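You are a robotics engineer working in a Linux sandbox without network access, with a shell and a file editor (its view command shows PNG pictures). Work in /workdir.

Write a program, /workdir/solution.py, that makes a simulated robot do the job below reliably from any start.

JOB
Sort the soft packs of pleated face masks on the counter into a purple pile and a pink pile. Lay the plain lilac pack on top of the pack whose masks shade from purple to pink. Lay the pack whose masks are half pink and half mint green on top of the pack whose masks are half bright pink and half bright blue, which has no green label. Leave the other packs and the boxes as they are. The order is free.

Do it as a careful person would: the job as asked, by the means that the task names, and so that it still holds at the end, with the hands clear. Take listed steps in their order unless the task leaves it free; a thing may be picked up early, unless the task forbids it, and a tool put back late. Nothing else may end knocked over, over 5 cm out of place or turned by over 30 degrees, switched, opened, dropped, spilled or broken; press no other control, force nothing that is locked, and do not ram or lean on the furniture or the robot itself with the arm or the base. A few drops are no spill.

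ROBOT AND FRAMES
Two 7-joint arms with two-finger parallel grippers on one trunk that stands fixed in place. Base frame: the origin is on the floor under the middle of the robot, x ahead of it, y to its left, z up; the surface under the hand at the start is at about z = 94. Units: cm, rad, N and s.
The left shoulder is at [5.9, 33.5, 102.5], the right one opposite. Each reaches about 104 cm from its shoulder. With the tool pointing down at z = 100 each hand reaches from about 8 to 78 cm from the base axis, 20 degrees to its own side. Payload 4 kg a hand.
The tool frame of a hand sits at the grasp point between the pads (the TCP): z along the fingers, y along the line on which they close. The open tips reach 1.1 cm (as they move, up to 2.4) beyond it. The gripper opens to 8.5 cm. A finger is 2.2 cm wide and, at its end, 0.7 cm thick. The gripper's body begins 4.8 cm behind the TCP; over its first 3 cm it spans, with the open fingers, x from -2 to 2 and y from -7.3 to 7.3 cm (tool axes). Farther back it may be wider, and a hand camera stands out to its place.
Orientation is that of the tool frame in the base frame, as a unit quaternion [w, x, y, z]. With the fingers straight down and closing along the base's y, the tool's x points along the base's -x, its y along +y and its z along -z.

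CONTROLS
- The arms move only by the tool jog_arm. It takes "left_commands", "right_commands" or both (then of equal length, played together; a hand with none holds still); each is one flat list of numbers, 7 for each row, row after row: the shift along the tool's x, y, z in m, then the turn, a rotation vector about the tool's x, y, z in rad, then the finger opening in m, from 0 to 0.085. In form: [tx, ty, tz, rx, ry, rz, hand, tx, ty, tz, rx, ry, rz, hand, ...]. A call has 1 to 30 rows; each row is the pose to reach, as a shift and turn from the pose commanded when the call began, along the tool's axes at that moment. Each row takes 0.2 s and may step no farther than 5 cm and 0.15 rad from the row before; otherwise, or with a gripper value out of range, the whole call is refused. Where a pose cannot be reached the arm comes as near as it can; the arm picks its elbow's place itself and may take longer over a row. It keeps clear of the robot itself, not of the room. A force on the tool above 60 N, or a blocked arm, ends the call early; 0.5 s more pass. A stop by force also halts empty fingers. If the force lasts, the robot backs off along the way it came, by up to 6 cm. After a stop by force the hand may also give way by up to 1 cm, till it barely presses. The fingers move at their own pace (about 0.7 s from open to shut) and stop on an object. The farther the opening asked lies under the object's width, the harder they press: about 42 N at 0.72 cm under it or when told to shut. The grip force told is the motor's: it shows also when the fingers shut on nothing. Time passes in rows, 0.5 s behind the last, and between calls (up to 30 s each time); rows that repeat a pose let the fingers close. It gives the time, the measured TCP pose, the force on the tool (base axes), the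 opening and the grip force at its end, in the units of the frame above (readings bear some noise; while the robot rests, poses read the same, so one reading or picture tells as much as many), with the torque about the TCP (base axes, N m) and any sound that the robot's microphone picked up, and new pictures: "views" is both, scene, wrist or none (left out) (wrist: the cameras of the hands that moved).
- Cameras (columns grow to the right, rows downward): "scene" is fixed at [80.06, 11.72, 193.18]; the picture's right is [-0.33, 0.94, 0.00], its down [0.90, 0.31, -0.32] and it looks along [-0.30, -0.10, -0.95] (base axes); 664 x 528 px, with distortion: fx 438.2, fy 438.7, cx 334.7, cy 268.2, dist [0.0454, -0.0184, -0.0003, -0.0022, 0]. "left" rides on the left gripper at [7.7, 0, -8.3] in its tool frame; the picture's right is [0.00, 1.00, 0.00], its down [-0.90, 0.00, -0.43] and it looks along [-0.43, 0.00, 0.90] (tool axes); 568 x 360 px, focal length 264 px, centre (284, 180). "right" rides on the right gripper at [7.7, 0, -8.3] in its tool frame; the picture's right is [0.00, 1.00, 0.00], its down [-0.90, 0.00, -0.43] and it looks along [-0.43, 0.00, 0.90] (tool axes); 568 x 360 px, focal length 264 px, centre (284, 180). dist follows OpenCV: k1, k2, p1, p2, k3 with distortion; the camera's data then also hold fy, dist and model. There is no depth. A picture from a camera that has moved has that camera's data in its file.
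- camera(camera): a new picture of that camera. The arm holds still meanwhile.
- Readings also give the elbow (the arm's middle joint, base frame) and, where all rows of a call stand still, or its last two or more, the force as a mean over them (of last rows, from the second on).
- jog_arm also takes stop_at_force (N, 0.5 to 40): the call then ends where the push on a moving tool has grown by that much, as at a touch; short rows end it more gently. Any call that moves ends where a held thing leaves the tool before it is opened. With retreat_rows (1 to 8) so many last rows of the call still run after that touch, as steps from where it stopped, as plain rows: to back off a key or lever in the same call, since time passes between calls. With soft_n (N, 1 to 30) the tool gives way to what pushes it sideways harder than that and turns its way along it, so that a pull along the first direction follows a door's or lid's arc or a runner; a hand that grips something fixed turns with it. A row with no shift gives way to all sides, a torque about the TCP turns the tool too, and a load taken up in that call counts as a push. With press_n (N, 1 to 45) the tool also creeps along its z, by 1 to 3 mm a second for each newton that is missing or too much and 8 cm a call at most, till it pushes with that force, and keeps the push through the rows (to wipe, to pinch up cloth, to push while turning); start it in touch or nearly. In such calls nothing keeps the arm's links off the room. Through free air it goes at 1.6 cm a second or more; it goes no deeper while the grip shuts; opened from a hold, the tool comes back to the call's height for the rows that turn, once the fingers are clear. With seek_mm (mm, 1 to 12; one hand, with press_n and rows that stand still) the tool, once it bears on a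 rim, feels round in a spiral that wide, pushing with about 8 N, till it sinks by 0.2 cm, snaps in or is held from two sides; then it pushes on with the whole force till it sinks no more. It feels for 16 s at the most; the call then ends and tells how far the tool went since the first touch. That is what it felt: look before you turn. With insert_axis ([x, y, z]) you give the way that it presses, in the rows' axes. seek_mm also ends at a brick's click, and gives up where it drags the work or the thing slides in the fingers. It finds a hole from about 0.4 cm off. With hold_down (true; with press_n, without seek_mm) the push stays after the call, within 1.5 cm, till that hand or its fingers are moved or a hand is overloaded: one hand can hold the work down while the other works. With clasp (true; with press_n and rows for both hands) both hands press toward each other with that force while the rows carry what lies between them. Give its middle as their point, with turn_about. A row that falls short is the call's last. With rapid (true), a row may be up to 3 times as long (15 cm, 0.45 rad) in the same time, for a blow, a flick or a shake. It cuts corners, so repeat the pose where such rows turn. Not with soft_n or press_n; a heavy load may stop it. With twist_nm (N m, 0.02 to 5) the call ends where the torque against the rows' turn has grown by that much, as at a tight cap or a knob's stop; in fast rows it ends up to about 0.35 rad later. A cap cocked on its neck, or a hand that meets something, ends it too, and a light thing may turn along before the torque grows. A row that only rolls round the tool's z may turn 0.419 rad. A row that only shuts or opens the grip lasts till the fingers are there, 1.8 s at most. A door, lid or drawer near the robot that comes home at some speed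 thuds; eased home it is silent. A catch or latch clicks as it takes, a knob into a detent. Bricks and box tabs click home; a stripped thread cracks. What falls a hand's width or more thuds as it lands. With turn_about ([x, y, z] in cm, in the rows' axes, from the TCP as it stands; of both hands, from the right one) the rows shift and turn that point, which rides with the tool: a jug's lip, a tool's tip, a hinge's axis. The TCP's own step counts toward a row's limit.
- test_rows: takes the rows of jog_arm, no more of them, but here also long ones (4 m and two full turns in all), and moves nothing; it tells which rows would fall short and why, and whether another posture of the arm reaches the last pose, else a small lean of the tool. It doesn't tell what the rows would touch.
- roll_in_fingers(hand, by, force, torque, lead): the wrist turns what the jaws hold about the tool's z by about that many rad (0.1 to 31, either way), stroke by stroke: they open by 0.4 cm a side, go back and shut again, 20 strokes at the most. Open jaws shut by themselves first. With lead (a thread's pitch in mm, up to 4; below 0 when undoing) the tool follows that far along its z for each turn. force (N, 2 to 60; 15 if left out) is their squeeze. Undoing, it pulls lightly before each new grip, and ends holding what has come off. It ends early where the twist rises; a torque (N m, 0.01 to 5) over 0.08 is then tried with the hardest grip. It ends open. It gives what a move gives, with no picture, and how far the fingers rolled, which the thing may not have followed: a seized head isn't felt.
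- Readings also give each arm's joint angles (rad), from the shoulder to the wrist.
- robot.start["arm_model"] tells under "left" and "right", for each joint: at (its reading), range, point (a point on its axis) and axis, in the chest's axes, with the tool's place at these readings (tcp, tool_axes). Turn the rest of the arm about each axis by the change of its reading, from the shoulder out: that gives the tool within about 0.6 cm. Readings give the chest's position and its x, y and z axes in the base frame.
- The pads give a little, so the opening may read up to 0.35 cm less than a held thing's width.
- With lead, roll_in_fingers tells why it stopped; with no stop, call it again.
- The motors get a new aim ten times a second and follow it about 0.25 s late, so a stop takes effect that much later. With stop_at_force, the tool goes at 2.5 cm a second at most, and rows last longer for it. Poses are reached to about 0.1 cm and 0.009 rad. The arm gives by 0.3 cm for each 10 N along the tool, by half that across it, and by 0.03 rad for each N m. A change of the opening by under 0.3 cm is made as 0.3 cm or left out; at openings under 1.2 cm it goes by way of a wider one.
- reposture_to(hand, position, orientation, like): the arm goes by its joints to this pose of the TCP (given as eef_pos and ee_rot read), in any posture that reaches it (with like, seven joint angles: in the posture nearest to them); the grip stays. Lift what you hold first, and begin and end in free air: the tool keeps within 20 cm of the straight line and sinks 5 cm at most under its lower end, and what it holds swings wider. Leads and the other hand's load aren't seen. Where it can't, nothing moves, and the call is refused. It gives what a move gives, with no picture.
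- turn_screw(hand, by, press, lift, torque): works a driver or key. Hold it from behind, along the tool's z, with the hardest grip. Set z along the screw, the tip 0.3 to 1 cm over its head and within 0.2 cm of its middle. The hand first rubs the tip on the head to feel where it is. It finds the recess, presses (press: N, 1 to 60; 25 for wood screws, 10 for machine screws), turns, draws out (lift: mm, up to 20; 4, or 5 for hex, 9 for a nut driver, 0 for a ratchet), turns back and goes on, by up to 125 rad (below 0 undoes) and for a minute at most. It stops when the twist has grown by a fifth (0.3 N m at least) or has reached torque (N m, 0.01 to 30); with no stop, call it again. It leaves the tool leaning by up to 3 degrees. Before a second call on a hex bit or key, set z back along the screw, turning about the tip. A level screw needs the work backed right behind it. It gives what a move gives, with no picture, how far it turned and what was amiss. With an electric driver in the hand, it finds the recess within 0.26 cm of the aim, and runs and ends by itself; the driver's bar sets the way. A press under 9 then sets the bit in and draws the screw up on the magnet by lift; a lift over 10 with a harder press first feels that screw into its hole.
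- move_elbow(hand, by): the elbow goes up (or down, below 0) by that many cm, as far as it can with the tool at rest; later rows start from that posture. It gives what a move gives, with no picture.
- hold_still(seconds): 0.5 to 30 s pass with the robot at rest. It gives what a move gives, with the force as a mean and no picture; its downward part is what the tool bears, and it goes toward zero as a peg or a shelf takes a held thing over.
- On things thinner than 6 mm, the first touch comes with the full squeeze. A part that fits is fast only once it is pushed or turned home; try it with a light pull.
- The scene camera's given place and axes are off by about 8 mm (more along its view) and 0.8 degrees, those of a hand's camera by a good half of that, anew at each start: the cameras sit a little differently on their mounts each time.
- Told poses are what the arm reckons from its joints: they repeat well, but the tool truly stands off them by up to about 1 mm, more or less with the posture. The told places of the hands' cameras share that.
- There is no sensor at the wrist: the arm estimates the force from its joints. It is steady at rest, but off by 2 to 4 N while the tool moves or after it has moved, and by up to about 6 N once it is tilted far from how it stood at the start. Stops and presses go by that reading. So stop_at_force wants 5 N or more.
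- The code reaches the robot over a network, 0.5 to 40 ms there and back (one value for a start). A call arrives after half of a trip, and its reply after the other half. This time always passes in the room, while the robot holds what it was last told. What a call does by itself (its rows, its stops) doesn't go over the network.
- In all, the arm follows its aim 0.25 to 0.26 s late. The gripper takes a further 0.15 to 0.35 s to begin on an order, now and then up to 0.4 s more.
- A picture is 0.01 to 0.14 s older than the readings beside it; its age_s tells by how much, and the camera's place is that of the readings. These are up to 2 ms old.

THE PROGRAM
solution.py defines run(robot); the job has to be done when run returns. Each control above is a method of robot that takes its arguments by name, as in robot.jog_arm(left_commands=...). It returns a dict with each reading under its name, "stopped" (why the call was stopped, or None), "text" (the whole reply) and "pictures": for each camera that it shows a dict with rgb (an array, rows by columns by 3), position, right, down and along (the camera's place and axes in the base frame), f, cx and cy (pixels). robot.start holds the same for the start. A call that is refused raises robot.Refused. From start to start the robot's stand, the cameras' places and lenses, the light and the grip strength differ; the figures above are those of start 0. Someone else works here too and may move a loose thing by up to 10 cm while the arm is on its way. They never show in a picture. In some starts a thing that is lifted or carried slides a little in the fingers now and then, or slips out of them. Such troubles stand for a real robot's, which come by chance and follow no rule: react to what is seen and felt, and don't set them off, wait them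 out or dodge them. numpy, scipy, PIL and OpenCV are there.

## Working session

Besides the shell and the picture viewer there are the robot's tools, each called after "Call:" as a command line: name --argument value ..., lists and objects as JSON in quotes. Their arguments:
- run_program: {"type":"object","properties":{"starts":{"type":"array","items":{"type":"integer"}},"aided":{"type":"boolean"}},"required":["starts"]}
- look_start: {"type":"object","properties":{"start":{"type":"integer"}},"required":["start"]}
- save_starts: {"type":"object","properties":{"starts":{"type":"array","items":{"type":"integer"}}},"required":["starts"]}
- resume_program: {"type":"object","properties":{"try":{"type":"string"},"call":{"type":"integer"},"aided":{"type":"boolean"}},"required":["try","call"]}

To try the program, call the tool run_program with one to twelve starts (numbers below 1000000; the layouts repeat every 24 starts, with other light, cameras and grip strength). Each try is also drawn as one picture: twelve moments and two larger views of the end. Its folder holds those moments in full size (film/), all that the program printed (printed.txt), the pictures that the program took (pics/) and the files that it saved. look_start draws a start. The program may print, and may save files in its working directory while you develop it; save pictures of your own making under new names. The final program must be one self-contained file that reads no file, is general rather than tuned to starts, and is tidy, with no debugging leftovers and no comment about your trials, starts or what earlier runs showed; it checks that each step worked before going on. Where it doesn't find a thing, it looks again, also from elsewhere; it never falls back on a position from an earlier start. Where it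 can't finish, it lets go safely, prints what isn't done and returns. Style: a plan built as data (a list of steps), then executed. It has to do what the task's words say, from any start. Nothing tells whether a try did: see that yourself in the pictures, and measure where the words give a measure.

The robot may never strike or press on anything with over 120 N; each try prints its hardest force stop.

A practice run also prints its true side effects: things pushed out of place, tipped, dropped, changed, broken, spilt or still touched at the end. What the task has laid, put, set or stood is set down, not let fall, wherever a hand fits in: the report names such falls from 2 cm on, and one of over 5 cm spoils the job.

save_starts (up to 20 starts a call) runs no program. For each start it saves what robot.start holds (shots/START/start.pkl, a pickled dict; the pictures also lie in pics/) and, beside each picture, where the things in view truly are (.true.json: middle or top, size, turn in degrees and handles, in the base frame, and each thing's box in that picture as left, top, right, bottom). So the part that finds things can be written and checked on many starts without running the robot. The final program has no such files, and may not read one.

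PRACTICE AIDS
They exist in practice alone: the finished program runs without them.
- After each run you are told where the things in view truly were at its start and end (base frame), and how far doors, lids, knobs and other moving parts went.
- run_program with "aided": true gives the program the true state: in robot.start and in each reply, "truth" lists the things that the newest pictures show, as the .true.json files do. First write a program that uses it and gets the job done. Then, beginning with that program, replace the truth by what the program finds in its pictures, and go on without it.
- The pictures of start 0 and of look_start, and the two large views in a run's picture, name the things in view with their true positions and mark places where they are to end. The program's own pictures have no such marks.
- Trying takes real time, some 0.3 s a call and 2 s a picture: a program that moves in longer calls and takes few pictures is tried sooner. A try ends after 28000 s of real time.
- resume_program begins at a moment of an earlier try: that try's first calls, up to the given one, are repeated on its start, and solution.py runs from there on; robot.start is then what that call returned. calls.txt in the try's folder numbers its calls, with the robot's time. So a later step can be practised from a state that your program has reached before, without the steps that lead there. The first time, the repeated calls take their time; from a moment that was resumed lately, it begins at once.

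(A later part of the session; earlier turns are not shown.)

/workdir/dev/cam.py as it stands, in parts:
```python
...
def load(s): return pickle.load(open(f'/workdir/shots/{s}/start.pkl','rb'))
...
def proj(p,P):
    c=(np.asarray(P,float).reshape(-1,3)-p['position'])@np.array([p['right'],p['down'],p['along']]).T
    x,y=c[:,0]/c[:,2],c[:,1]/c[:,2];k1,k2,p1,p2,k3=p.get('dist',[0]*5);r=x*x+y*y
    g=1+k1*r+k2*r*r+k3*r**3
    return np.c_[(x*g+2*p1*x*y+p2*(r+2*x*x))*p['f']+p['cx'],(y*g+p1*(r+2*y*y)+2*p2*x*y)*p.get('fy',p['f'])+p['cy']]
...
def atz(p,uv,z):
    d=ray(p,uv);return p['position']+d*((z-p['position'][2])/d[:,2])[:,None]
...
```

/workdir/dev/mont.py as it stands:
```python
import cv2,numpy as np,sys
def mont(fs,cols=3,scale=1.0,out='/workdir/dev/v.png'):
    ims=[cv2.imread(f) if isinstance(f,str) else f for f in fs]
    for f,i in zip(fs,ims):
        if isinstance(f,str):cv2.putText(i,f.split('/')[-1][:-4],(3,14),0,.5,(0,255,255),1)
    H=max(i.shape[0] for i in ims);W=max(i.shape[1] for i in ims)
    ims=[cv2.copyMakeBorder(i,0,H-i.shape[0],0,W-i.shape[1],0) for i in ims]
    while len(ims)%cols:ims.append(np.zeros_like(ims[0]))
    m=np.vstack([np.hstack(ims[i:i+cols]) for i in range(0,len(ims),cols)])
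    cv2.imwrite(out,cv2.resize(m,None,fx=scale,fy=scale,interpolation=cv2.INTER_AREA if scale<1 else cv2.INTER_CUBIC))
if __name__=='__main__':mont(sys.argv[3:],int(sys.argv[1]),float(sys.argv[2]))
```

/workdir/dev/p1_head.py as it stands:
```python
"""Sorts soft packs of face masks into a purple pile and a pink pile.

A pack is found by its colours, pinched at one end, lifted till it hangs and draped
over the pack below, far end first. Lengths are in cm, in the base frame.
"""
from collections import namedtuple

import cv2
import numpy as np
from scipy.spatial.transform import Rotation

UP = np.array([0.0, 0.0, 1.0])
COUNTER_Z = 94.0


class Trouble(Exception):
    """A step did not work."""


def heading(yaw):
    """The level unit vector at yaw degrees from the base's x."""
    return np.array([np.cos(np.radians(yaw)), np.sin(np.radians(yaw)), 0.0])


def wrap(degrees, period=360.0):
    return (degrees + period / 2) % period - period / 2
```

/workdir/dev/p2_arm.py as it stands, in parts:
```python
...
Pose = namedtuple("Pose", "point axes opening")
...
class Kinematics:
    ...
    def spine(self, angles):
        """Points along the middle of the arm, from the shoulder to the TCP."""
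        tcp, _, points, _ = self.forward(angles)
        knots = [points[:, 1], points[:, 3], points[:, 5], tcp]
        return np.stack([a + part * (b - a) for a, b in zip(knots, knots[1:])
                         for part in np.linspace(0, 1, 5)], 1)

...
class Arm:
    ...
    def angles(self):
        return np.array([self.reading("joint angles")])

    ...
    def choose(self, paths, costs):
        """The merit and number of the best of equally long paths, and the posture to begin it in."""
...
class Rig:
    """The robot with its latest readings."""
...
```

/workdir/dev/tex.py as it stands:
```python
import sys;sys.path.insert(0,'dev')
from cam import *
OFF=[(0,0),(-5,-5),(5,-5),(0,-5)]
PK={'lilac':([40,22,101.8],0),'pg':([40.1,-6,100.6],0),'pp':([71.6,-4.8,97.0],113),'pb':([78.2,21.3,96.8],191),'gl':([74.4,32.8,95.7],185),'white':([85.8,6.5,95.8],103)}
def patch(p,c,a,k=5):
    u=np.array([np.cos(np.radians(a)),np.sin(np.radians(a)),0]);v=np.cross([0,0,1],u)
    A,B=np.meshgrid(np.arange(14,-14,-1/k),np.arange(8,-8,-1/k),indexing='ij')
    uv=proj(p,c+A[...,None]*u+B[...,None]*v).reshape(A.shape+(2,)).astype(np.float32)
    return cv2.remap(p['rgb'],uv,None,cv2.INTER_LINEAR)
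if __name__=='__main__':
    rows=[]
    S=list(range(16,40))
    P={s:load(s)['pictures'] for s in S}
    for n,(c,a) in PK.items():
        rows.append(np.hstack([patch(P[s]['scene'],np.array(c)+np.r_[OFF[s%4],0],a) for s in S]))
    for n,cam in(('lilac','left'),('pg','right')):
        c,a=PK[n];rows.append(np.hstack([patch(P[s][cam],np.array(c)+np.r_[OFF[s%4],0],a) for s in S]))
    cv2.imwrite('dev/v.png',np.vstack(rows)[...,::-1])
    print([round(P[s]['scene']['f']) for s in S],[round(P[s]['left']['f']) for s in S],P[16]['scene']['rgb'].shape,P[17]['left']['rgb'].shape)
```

View /workdir/runs/008_start1/film.png

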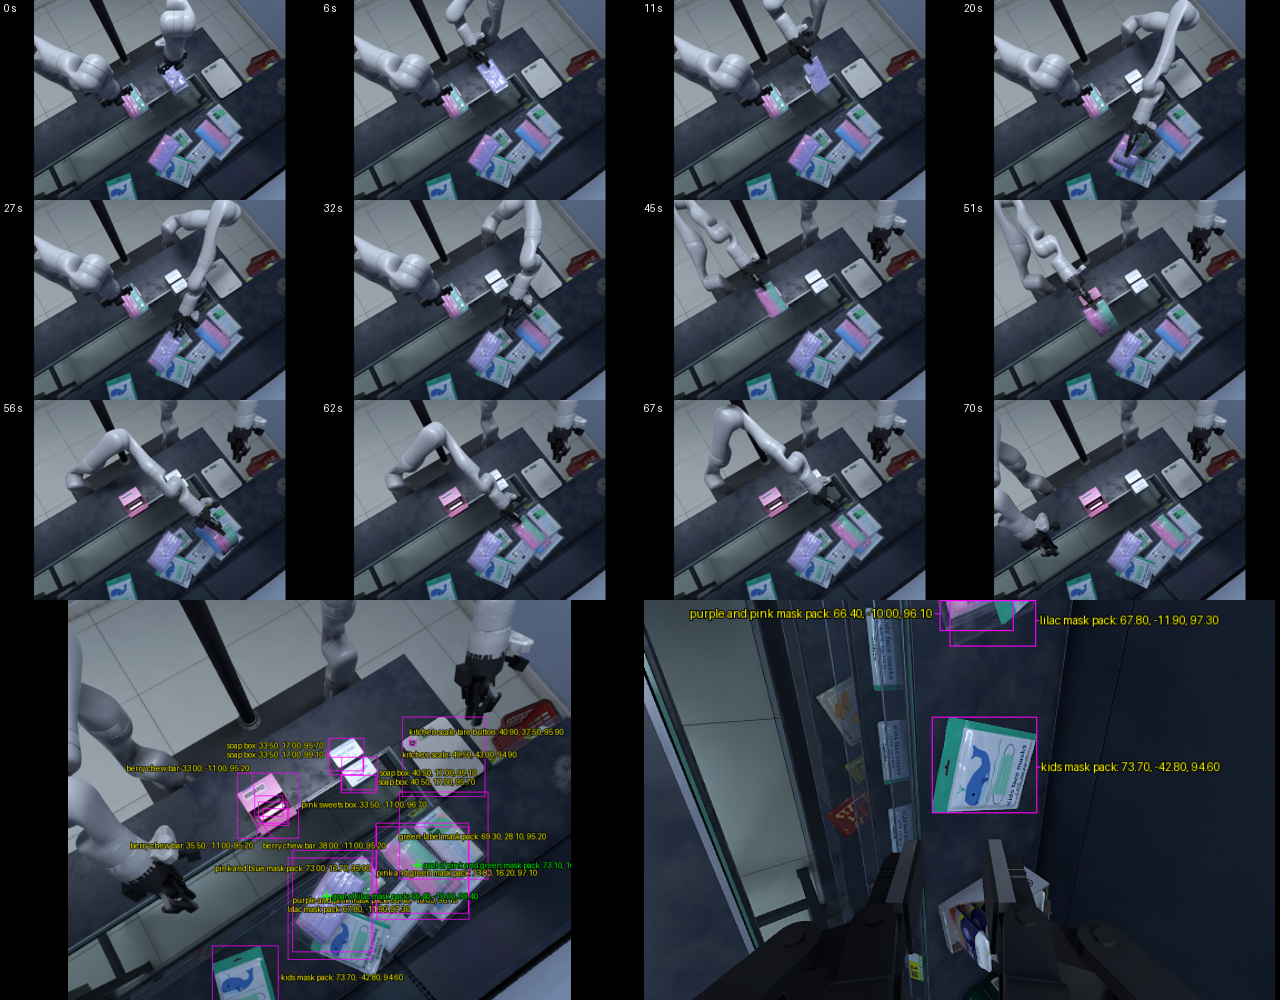

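```bash
cd /workdir && grep -h corners runs/*/printed.txt | head -3 | cut -c1-700; grep -h "     T" runs/006_start0/printed.txt | sort -u | head -8 | cut -c1-300; python3 - <<'E'
import sys;sys.path.insert(0,'dev')
from cam import *
np.set_printoptions(precision=0,suppress=True,linewidth=170)
for s in range(40):
    d=load(s);print(s,d['pictures']['scene']['position'],np.array(d['left_eef_pos']),np.array(d['right_eef_pos']),np.round(d['left_ee_rot'],1).tolist(),d['chest position'])
E
```

```text
{'name': 'lilac mask pack', 'centre': [70.2, -7.6, 96.8], 'corners': [[78.7, -18.7, 96.4], [73.9, 5.8, 98.2], [62.1, 3.7, 96.3], [66.6, -20.9, 94.3]], 'top_z': 98.7} {'name': 'purple and pink mask pack', 'centre': [71.5, -4.8, 96.2], 'size': [12.5, 25.0, 1.9], 'yaw': 23.0, 'tilt': 9, 'foot_top_z': [94.0, 98.3]}
{'name': 'pink and green mask pack', 'centre': [79.4, 20.3, 97.2], 'corners': [[92.3, 15.0, 98.0], [91.3, 27.5, 97.8], [66.3, 25.5, 96.3], [67.2, 13.2, 97.2]], 'top_z': 98.3} {'name': 'pink and blue mask pack', 'centre': [78.0, 21.6, 96.0], 'size': [12.5, 25.0, 1.1], 'yaw': 101.0, 'tilt': 6, 'foot_top_z': [93.9, 98.0]}
{'name': 'lilac mask pack', 'centre': [68.0, -11.9, 97.3], 'corners': [[78.5, -20.7, 96.4], [68.9, 2.0, 98.3], [57.6, -2.5, 96.8], [67.0, -25.3, 94.3]], 'top_z': 98.9} {'name': 'purple and pink mask pack', 'centre': [66.5, -9.8, 96.2], 'size': [12.5, 25.0, 1.9], 'yaw': 23.0, 'tilt': 9, 'foot_top_z': [94.0, 98.3]}
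     T lilac mask pack [40.0, 22.0, 101.3] [12.5, 25.0, 1.1] -90.0 0 [100.8, 101.9]
     T pink and green mask pack [39.6, -6.0, 100.0] [[51.9, -12.1, 98.6], [51.9, 0.3, 98.7], [27.6, -0.2, 102.1], [27.9, -11.8, 102.5]] 102.8
     T pink and green mask pack [39.6, -6.0, 100.0] [[51.9, -12.1, 98.7], [51.8, 0.3, 98.7], [27.6, -0.2, 102.1], [27.9, -11.8, 102.5]] 102.8
     T pink and green mask pack [39.8, -5.9, 102.0] [[51.4, -12.1, 97.6], [51.4, 0.3, 97.6], [28.6, 0.0, 107.5], [29.1, -11.7, 108.3]] 108.6
     T pink and green mask pack [39.8, -5.9, 102.0] [[51.4, -12.1, 97.6], [51.4, 0.4, 97.6], [28.6, 0.0, 107.5], [29.1, -11.7, 108.3]] 108.6
     T pink and green mask pack [40.1, -6.0, 100.5] [12.5, 24.8, 1.9] -90.0 0 [99.5, 101.4]
     T pink and green mask pack [41.3, -6.3, 110.2] [[46.6, -13.1, 99.3], [46.5, -0.6, 98.7], [33.7, 0.1, 119.7], [34.3, -11.6, 120.8]] 121.0
     T pink and green mask pack [41.3, -6.3, 110.2] [[46.7, -13.0, 99.3], [46.5, -0.6, 98.7], [33.7, 0.1, 119.7], [34.3, -11.6, 120.7]] 121.0
0 [ 80.  12. 193.] [ 40.  22. 118.] [ 36. -11. 121.] [0.0, 0.0, 1.0, 0.0] [0.01, 0.02, 102.48]
1 [ 61.  -8. 197.] [ 35.  13. 121.] [ 35. -15. 121.] [-0.0, -0.0, 1.0, 0.0] [-0.0, 0.0, 102.49]
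2 [ 78. -17. 194.] [ 33.  17. 120.] [ 36. -11. 118.] [0.0, 0.0, 1.0, 0.0] [0.0, 0.01, 102.48]
3 [ 77.  -8. 194.] [ 42.  19. 113.] [ 35. -14. 121.] [-0.0, 0.0, 1.0, 0.0] [0.01, -0.01, 102.48]
4 [ 62.   2. 197.] [ 34.  17. 120.] [ 44. -13. 113.] [0.0, -0.0, 1.0, 0.0] [0.01, 0.0, 102.5]
5 [ 80.  30. 225.] [ 35.  15. 117.] [ 36. -12. 115.] [-0.0, 0.0, 1.0, 0.0] [-0.01, -0.01, 102.48]
6 [ 80.  16. 230.] [ 43.  17. 113.] [ 36. -10. 121.] [0.0, 0.0, 1.0, 0.0] [0.01, 0.0, 102.5]
7 [ 75.  13. 194.] [ 39.  24. 116.] [ 43. -15. 113.] [0.0, 0.0, 1.0, -0.0] [-0.01, -0.01, 102.48]
8 [ 64.  24. 195.] [ 41.  20. 113.] [ 37.  -8. 115.] [0.0, -0.0, 1.0, 0.0] [-0.01, -0.0, 102.46]
9 [ 45.   8. 198.] [ 39.  24. 113.] [ 44. -12. 113.] [0.0, -0.0, 1.0, 0.0] [0.01, 0.01, 102.48]
10 [ 62.  -6. 198.] [ 43.  16. 113.] [ 42. -18. 113.] [0.0, 0.0, 1.0, 0.0] [0.01, 0.01, 102.49]
11 [ 36.   2. 196.] [ 41.  20. 116.] [ 43. -17. 113.] [0.0, 0.0, 1.0, 0.0] [0.01, 0.01, 102.48]
12 [ 62.  34. 192.] [ 30.  22. 123.] [ 37.  -7. 116.] [0.0, 0.0, 1.0, 0.0] [0.01, -0.01, 102.48]
13 [ 57.   5. 197.] [ 33.  18. 122.] [ 36. -12. 117.] [0.0, 0.0, 1.0, 0.0] [-0.01, 0.0, 102.5]
14 [ 77.  -7. 196.] [ 33.  19. 119.] [ 42. -18. 113.] [0.0, 0.0, 1.0, -0.0] [-0.0, 0.01, 102.48]
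15 [ 79.  -1. 194.] [ 42.  18. 113.] [ 34. -16. 117.] [0.0, 0.0, 1.0, 0.0] [0.01, -0.0, 102.49]
16 [ 81.  18. 192.] [ 33.  17. 122.] [ 44. -15. 113.] [0.0, 0.0, 1.0, 0.0] [-0.0, -0.0, 102.48]
17 [ 65.  13. 195.] [ 32.  19. 120.] [ 36. -11. 118.] [0.0, 0.0, 1.0, 0.0] [0.01, -0.03, 102.5]
18 [ 68.  -0. 197.] [ 42.  20. 117.] [ 42. -18. 116.] [0.0, 0.0, 1.0, 0.0] [-0.03, 0.01, 102.49]
19 [ 85. -15. 191.] [ 42.  19. 113.] [ 36. -12. 118.] [0.0, 0.0, 1.0, 0.0] [-0.01, -0.0, 102.48]
20 [ 46.   6. 197.] [ 37.  27. 121.] [ 37.  -9. 116.] [0.0, -0.0, 1.0, 0.0] [-0.0, -0.02, 102.47]
21 [ 57.   1. 198.] [ 39.  24. 113.] [ 43. -17. 113.] [0.0, -0.0, 1.0, -0.0] [-0.01, 0.0, 102.48]
22 [ 80.  21. 193.] [ 33.  18. 119.] [ 44. -14. 113.] [0.0, 0.0, 1.0, 0.0] [-0.0, 0.0, 102.47]
23 [ 22.  -5. 229.] [ 42.  18. 113.] [ 34. -15. 120.] [0.0, 0.0, 1.0, 0.0] [-0.0, 0.0, 102.48]
24 [ 48. -12. 196.] [ 39.  24. 116.] [ 35. -13. 116.] [0.0, 0.0, 1.0, 0.0] [0.01, 0.01, 102.48]
25 [ 53. -16. 196.] [ 41.  20. 116.] [ 35. -14. 120.] [0.0, 0.0, 1.0, 0.0] [-0.0, 0.0, 102.49]
26 [ 72.  -7. 197.] [ 33.  17. 122.] [ 36. -12. 119.] [0.0, 0.0, 1.0, 0.0] [0.01, 0.01, 102.47]
27 [ 39.   5. 197.] [ 33.  18. 122.] [ 44. -14. 113.] [0.0, 0.0, 1.0, 0.0] [-0.01, -0.0, 102.48]
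28 [ 76.   2. 194.] [ 41.  22. 113.] [ 44. -13. 113.] [0.0, 0.0, 1.0, 0.0] [0.01, -0.0, 102.48]
29 [ 71.  -7. 195.] [ 41.  21. 116.] [ 44. -15. 113.] [0.0, -0.0, 1.0, -0.0] [-0.01, 0.01, 102.47]
30 [ 83.  -2. 194.] [ 40.  22. 116.] [ 42. -18. 113.] [0.0, 0.0, 1.0, 0.0] [-0.01, -0.01, 102.46]
31 [ 56.  13. 197.] [ 35.  14. 119.] [ 35. -14. 119.] [-0.0, 0.0, 1.0, -0.0] [-0.01, 0.01, 102.48]
32 [ 86.   7. 191.] [ 40.  23. 118.] [ 45.  -8. 113.] [0.0, 0.0, 1.0, 0.0] [0.02, -0.0, 102.49]
33 [ 67.   4. 196.] [ 40.  22. 117.] [ 42. -19. 116.] [0.0, 0.0, 1.0, 0.0] [0.01, -0.01, 102.48]
34 [ 58.  28. 207.] [ 30.  58. 116.] [ 35. -13. 118.] [-0.0, -0.0, 1.0, -0.0] [-0.0, -0.0, 102.49]
35 [ 66.   4. 197.] [ 41.  20. 116.] [ 35. -14. 121.] [0.0, 0.0, 1.0, 0.0] [-0.01, -0.0, 102.48]
36 [ 57. -21. 230.] [ 39.  25. 119.] [ 43. -16. 113.] [0.0, -0.0, 1.0, -0.0] [-0.0, 0.01, 102.49]
37 [ 13.   7. 191.] [ 41.  22. 113.] [ 35. -13. 120.] [0.0, 0.0, 1.0, 0.0] [0.0, -0.01, 102.47]
38 [ 77.   5. 196.] [ 40.  22. 117.] [ 44. -13. 113.] [0.0, 0.0, 1.0, 0.0] [-0.01, 0.0, 102.49]
39 [ 87.  -1. 191.] [ 32.  20. 121.] [ 42. -19. 113.] [0.0, 0.0, 1.0, -0.0] [0.02, -0.01, 102.49]
```

View /workdir/dev/v.png

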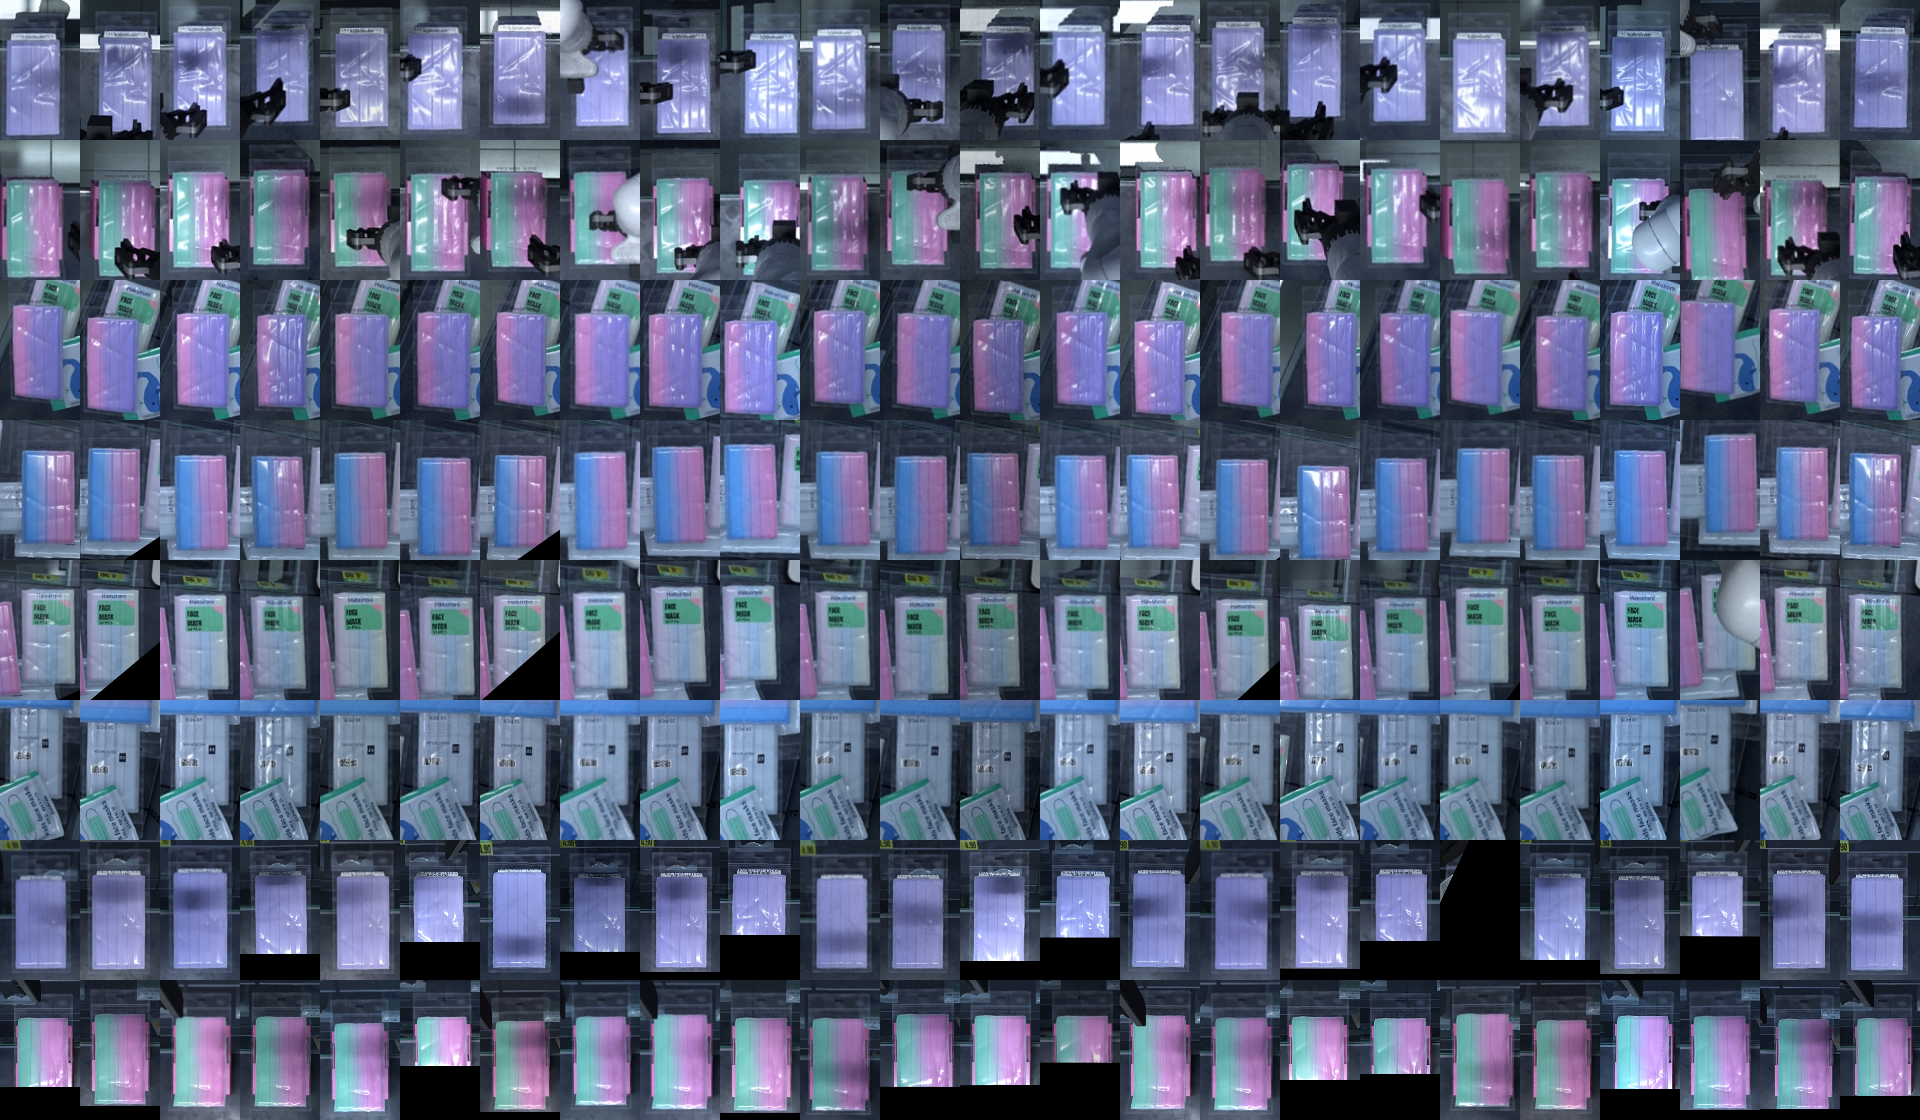

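```bash
cd /workdir && cat > dev/t2.py <<'E'
import sys,time;sys.path.insert(0,'dev')
exec(open('dev/p1_head.py').read()+open('dev/p2_arm.py').read())
from cam import load,atz,proj
from tex import PK,OFF
np.set_printoptions(precision=1,suppress=True,linewidth=170)
p=load(1)['pictures']['scene'];k=664/503
print('wall',atz(p,[((462-68)*k,2),((570-68)*k,(722-600)*k)],0))
class R: pass
CAMP=np.array([7.7,0,-8.3]);CAMR=np.array([[0,1,0],[-.9032,0,-.4295],[-.4295,0,.9032]])
def watching(eye,point,flip):
    d=point-eye;d/=np.linalg.norm(d);y=np.cross(d,UP);y*=flip/np.linalg.norm(y)
    A=np.column_stack([np.cross(y,d),y,d])@Rotation.from_rotvec([0,np.radians(11),0]).as_matrix()
    return Pose(eye-A@CAMP,A,8.5)
r=R();r.start=load(0);rig=Rig(r)
for a,eye,pt in((rig.arms[0],[42,48,140],[56,10,97]),(rig.arms[1],[42,-42,140],[56,-2,97])):
  for flip in(1,-1):
    P=watching(np.array(eye,float),np.array(pt,float),flip)
    m=a.choose([[P]],[0]);print(a.name,flip,P.point,P.axes[:,2],m and (round(m[0],2),m[2]),'from',a.angles[0]);print(a.joints.spine(m[2][None])[0,[4,9]])
    M=CAMR@P.axes.T;pic=dict(position=eye,right=M[0],down=M[1],along=M[2],f=264,cx=284,cy=180)
    for n,(c,y) in list(PK.items())[:4]:
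        u=heading(y);v=np.cross(UP,u)
        uv=np.vstack([proj(pic,np.array(c)+np.r_[o,0]+i*u+j*v) for o in OFF for i in(-11,7) for j in(-5,5)])
        print('   ',n,uv.min(0),uv.max(0))
E
python3 dev/t2.py; python3 dev/mont.py 2 1 start0/pics/000_left.png start0/pics/000_right.png runs/006_start0/pics/005_right.png runs/006_start0/pics/008_right.png runs/006_start0/pics/014_right.png runs/006_start0/pics/015_left.png
```

```text
wall [[-40.1 167.9   0. ]
 [ 65.  171.4   0. ]]
left 1 [ 42.8  45.9 128.9] [ 0.3 -0.8 -0.6] (np.float64(2.82), array([-1.5,  0.8, -1.8,  1. , -0. ,  1.8,  1.1])) from [-0.1  0.1 -0.5  1.3  0.1  1.7  2.8]
[[  7.4  63.5 131.5]
 [ 34.1  69.5 147. ]]
    lilac [281.8 107.2] [449.6 213.1]
    pg [324.   31.5] [453.8  96. ]
    pp [215.6  14.4] [293.1  74.1]
    pb [103.4  80.2] [236.7 146.4]
left -1 [ 45.8  37.7 137.1] [ 0.2 -0.5 -0.8] None from [-0.1  0.1 -0.5  1.3  0.1  1.7  2.8]Traceback (most recent call last):
  File "/workdir/dev/t2.py", line 18, in <module>
    m=a.choose([[P]],[0]);print(a.name,flip,P.point,P.axes[:,2],m and (round(m[0],2),m[2]),'from',a.angles[0]);print(a.joints.spine(m[2][None])[0,[4,9]])
                                                                                                                                    ~^^^
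TypeError: 'NoneType' object is not subscriptable
```

View /workdir/dev/v.png

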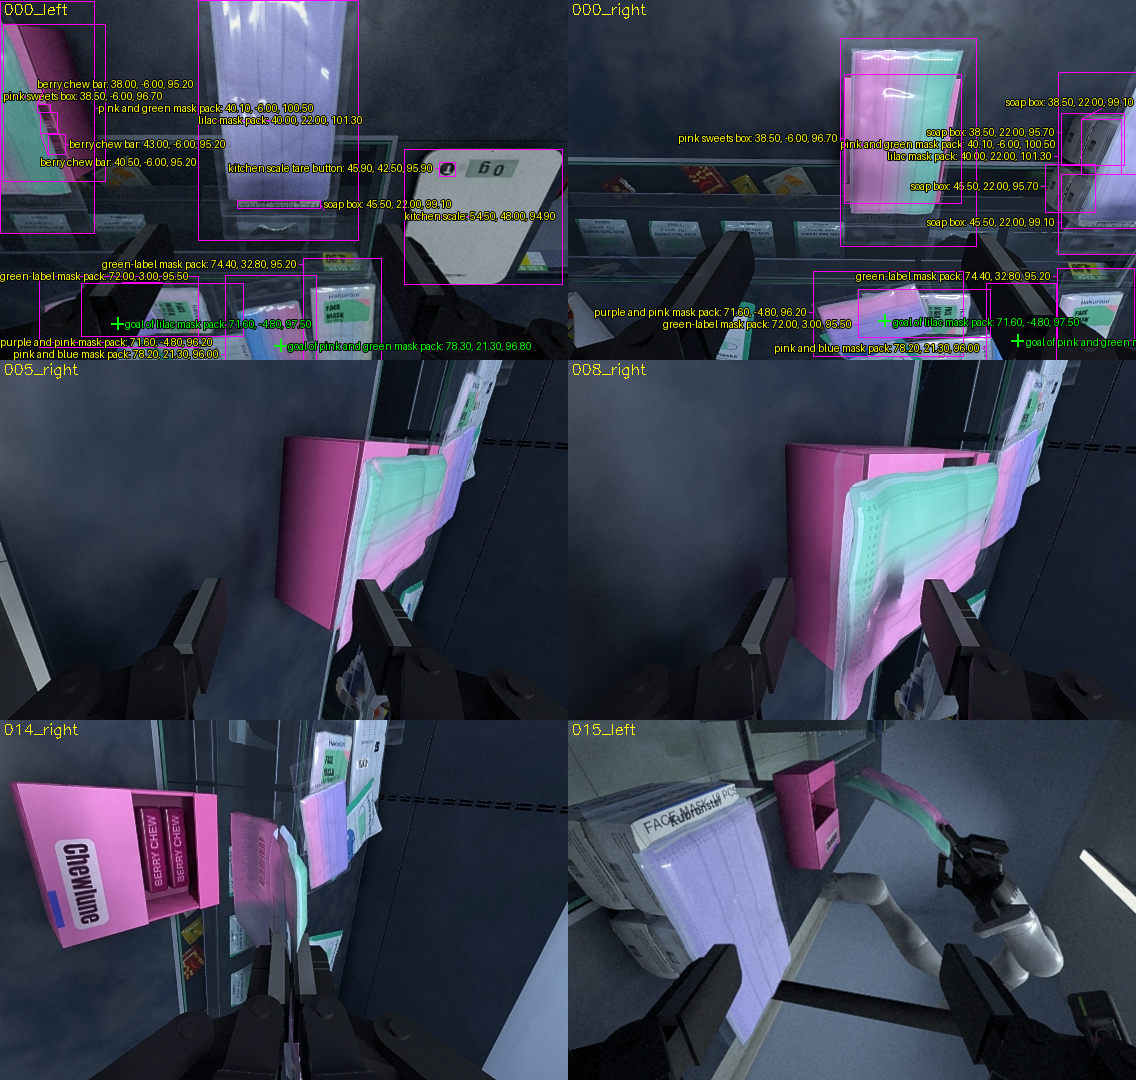

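```bash
cd /workdir && head -20 runs/008_start0/printed.txt | cut -c1-150; head -5 runs/008_start1/printed.txt | cut -c1-150; grep -n "lilacz" runs/007_start0/printed.txt | head -3; grep -n "lilac" runs/007_start0/printed.txt | cut -c1-220 | head -8; sed -i 's/for flip in(1,-1)/for flip in(1,)/' dev/t2.py; python3 dev/t2.py | tail -7
```

```text
repo    5.8 [ 24.77  20.66 114.69] op 8.51 g 0.1 rel [ 15.18  -1.81 -13.39] lilacz 101.3 q [ 1.9 -0.3  0.1  2.1  0.7  1.7  2.7] 
pre     7.1 [ 24.78  20.65 102.74] op 6.04 g 0.0 rel [15.16 -1.92 -1.44] lilacz 101.3 q [ 1.9 -0.2  0.1  2.4  0.8  1.4  2.4] 
in      8.6 [ 29.65  21.6  102.61] op 6.04 g 0.2 rel [10.2  -1.8  -1.31] lilacz 101.3 q [ 1.8 -0.2  0.3  2.4  0.9  1.3  2.5] 
closed  9.9 [ 29.65  21.56 102.77] op 0.15 g 36.6 rel [11.29 -1.46 -1.67] lilacz 101.1 q [ 1.8 -0.2  0.3  2.4  0.9  1.3  2.5] 
lift    10.8 [ 29.62  21.72 105.66] op 0.15 g 36.0 rel [10.39 -2.   -3.56] lilacz 102.1 q [ 1.8 -0.3  0.3  2.4  0.9  1.4  2.6] 
lift    11.9 [ 30.65  21.65 109.77] op 0.15 g 36.2 rel [ 9.36 -2.39 -5.97] lilacz 103.8 q [ 1.8 -0.3  0.3  2.2  0.9  1.5  2.8] 
lift    13.3 [ 33.65  21.66 113.67] op 0.15 g 35.7 rel [ 8.59 -1.67 -7.97] lilacz 105.7 q [ 1.8 -0.4  0.3  2.2  1.   1.5  2.8] 
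lift    14.6 [ 37.56  21.59 117.71] op 0.15 g 36.5 rel [ 6.92 -1.29 -9.61] lilacz 108.1 q [ 1.8 -0.4  0.4  2.1  1.1  1.5  2.9] 
lift    15.9 [ 41.71  21.65 121.63] op 0.15 g 36.3 rel [ 5.14 -1.75 -9.83] lilacz 111.8 q [ 1.7 -0.3  0.4  2.1  1.2  1.5  2.9] 
lift    17.2 [ 46.59  21.67 124.73] op 0.15 g 35.6 rel [ 6.4  -0.71 -9.03] lilacz 115.7 q [ 1.7 -0.3  0.5  2.1  1.5  1.4  2.8] 
over    21.3 [ 71.29  -4.47 117.68] op 0.15 g 35.9 rel [ 4.    0.29 -9.38] lilacz 108.3 q [ 2.7 -0.8  2.   1.5  2.7 -0.1  2.8] 
touch   22.6 [ 71.37  -4.29 113.8 ] op 0.15 g 36.3 rel [ 5.1   0.11 -8.3 ] lilacz 105.5 q [ 2.7 -0.9  1.9  1.6  2.8 -0.   2.8] 
half    25.3 [ 68.81   1.61 105.81] op 0.15 g 36.5 rel [ 8.46 -1.21 -3.81] lilacz 102.0 q [ 2.6 -0.9  2.   1.7  2.8 -0.1  2.8] 
down    27.6 [67.31  4.36 99.67] op 0.15 g 36.3 rel [10.91 -4.23 -2.47] lilacz 97.2 q [ 2.7 -0.8  2.2  1.7  2.8 -0.2  2.8] 
open    29.0 [ 67.51   4.   100.16] op 2.49 g 0.1 rel [11.05 -4.45 -3.06] lilacz 97.1 q [ 2.7 -0.8  2.2  1.7  2.8 -0.2  2.7] 
out     33.1 [ 64.52  10.79 111.68] op 2.49 g 0.0 rel [ 18.32  -5.91 -14.88] lilacz 96.8 q [ 2.5 -0.5  2.1  1.6  2.8 -0.5  2.7] 
{'name': 'lilac mask pack', 'centre': [70.2, -7.6, 96.8], 'corners': [[78.7, -18.7, 96.4], [73.9, 5.8, 98.2], [62.1, 3.7, 96.3], [66.6, -20.9, 94.3]],
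        35.6 [ 48.15  42.07 121.86] op 2.49 g 0.1 rel [ 38.22 -38.63 -25.06] lilacz 96.8 q [ 1.6  0.1  2.3  1.6  2.5 -1.4  2.7] 
repo    39.5 [ 24.67  -6.54 113.81] op 8.51 g 0.0 rel [ 15.42  -0.75 -13.31] lilacz 96.8 q [-0.5 -1.  -0.8  2.  -0.6  1.1  1.4] 
pre     40.8 [ 24.71  -6.6  101.79] op 6.04 g 0.1 rel [15.39 -0.66 -1.29] lilacz 96.8 q [-0.5 -1.2 -1.   2.3 -0.8  0.9  1.4] 
repo    3.1 [ 19.77  15.62 114.68] op 8.52 g 0.1 rel [ 15.17  -1.92 -13.38] lilacz 101.3 q [ 1.4 -0.2 -0.4  2.   0.6  1.7  2.7] 
pre     4.2 [ 19.72  15.54 102.74] op 6.04 g 0.0 rel [15.26 -1.67 -1.44] lilacz 101.3 q [ 1.4 -0.  -0.5  2.3  0.7  1.4  2.3] 
in      5.9 [ 24.67  16.67 102.67] op 6.04 g 0.1 rel [10.18 -1.76 -1.37] lilacz 101.3 q [ 1.3 -0.1 -0.3  2.3  0.8  1.3  2.5] 
closed  7.4 [ 24.62  16.62 102.67] op 0.16 g 28.4 rel [11.19 -1.59 -1.47] lilacz 101.2 q [ 1.3 -0.1 -0.3  2.3  0.8  1.3  2.5] 
lift    8.5 [ 24.64  16.74 105.7 ] op 0.16 g 28.5 rel [11.17 -1.63 -3.7 ] lilacz 102.0 q [ 1.3 -0.1 -0.3  2.3  0.7  1.3  2.6] 
45:     T lilac mask pack [40.0, 22.0, 100.5] [[52.4, 15.7, 100.9], [52.4, 28.2, 100.7], [28.1, 28.2, 97.7], [28.1, 15.8, 97.6]] 101.9
48:     T lilac mask pack [40.0, 22.0, 100.5] [[52.4, 15.7, 100.9], [52.4, 28.2, 100.7], [28.1, 28.2, 97.7], [28.1, 15.8, 97.6]] 101.9
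51:     T lilac mask pack [40.0, 22.0, 100.5] [[52.4, 15.7, 100.9], [52.4, 28.2, 100.7], [28.1, 28.2, 97.7], [28.1, 15.8, 97.6]] 101.9
55:     T lilac mask pack [40.0, 22.0, 100.5] [[52.4, 15.7, 100.9], [52.4, 28.2, 100.7], [28.1, 28.3, 97.7], [28.1, 15.8, 97.6]] 101.9
58:     T lilac mask pack [40.0, 22.0, 100.5] [[52.4, 15.7, 100.9], [52.4, 28.2, 100.7], [28.1, 28.3, 97.7], [28.1, 15.9, 97.6]] 101.9
61:     T lilac mask pack [40.0, 22.0, 100.5] [[52.4, 15.7, 100.9], [52.4, 28.2, 100.7], [28.1, 28.3, 97.7], [28.1, 15.9, 97.6]] 101.9
64:     T lilac mask pack [40.0, 22.0, 100.5] [[52.4, 15.7, 100.9], [52.4, 28.2, 100.7], [28.1, 28.3, 97.7], [28.1, 15.9, 97.6]] 101.9
67:     T lilac mask pack [40.0, 22.0, 100.5] [[52.4, 15.7, 100.9], [52.4, 28.2, 100.7], [28.1, 28.3, 97.7], [28.1, 15.9, 97.6]] 101.9
right 1 [ 42.8 -39.6 129. ] [ 0.3  0.8 -0.6] (np.float64(3.57), array([ 1.5, -0.7,  1.4,  1.2, -0.2,  1.6,  1.2])) from [ 0.6  0.2 -0.   1.1  0.   1.8  2.5]
[[  5.5 -60.  134.8]
 [ 34.4 -63.7 146.4]]
    lilac [117.3  27.1] [247.2  86.3]
    pg [126.2 106.5] [289.2 202.4]
    pp [303.2  78.5] [440.7 170.8]
    pb [290.1  15.4] [399.3  68.3]
```

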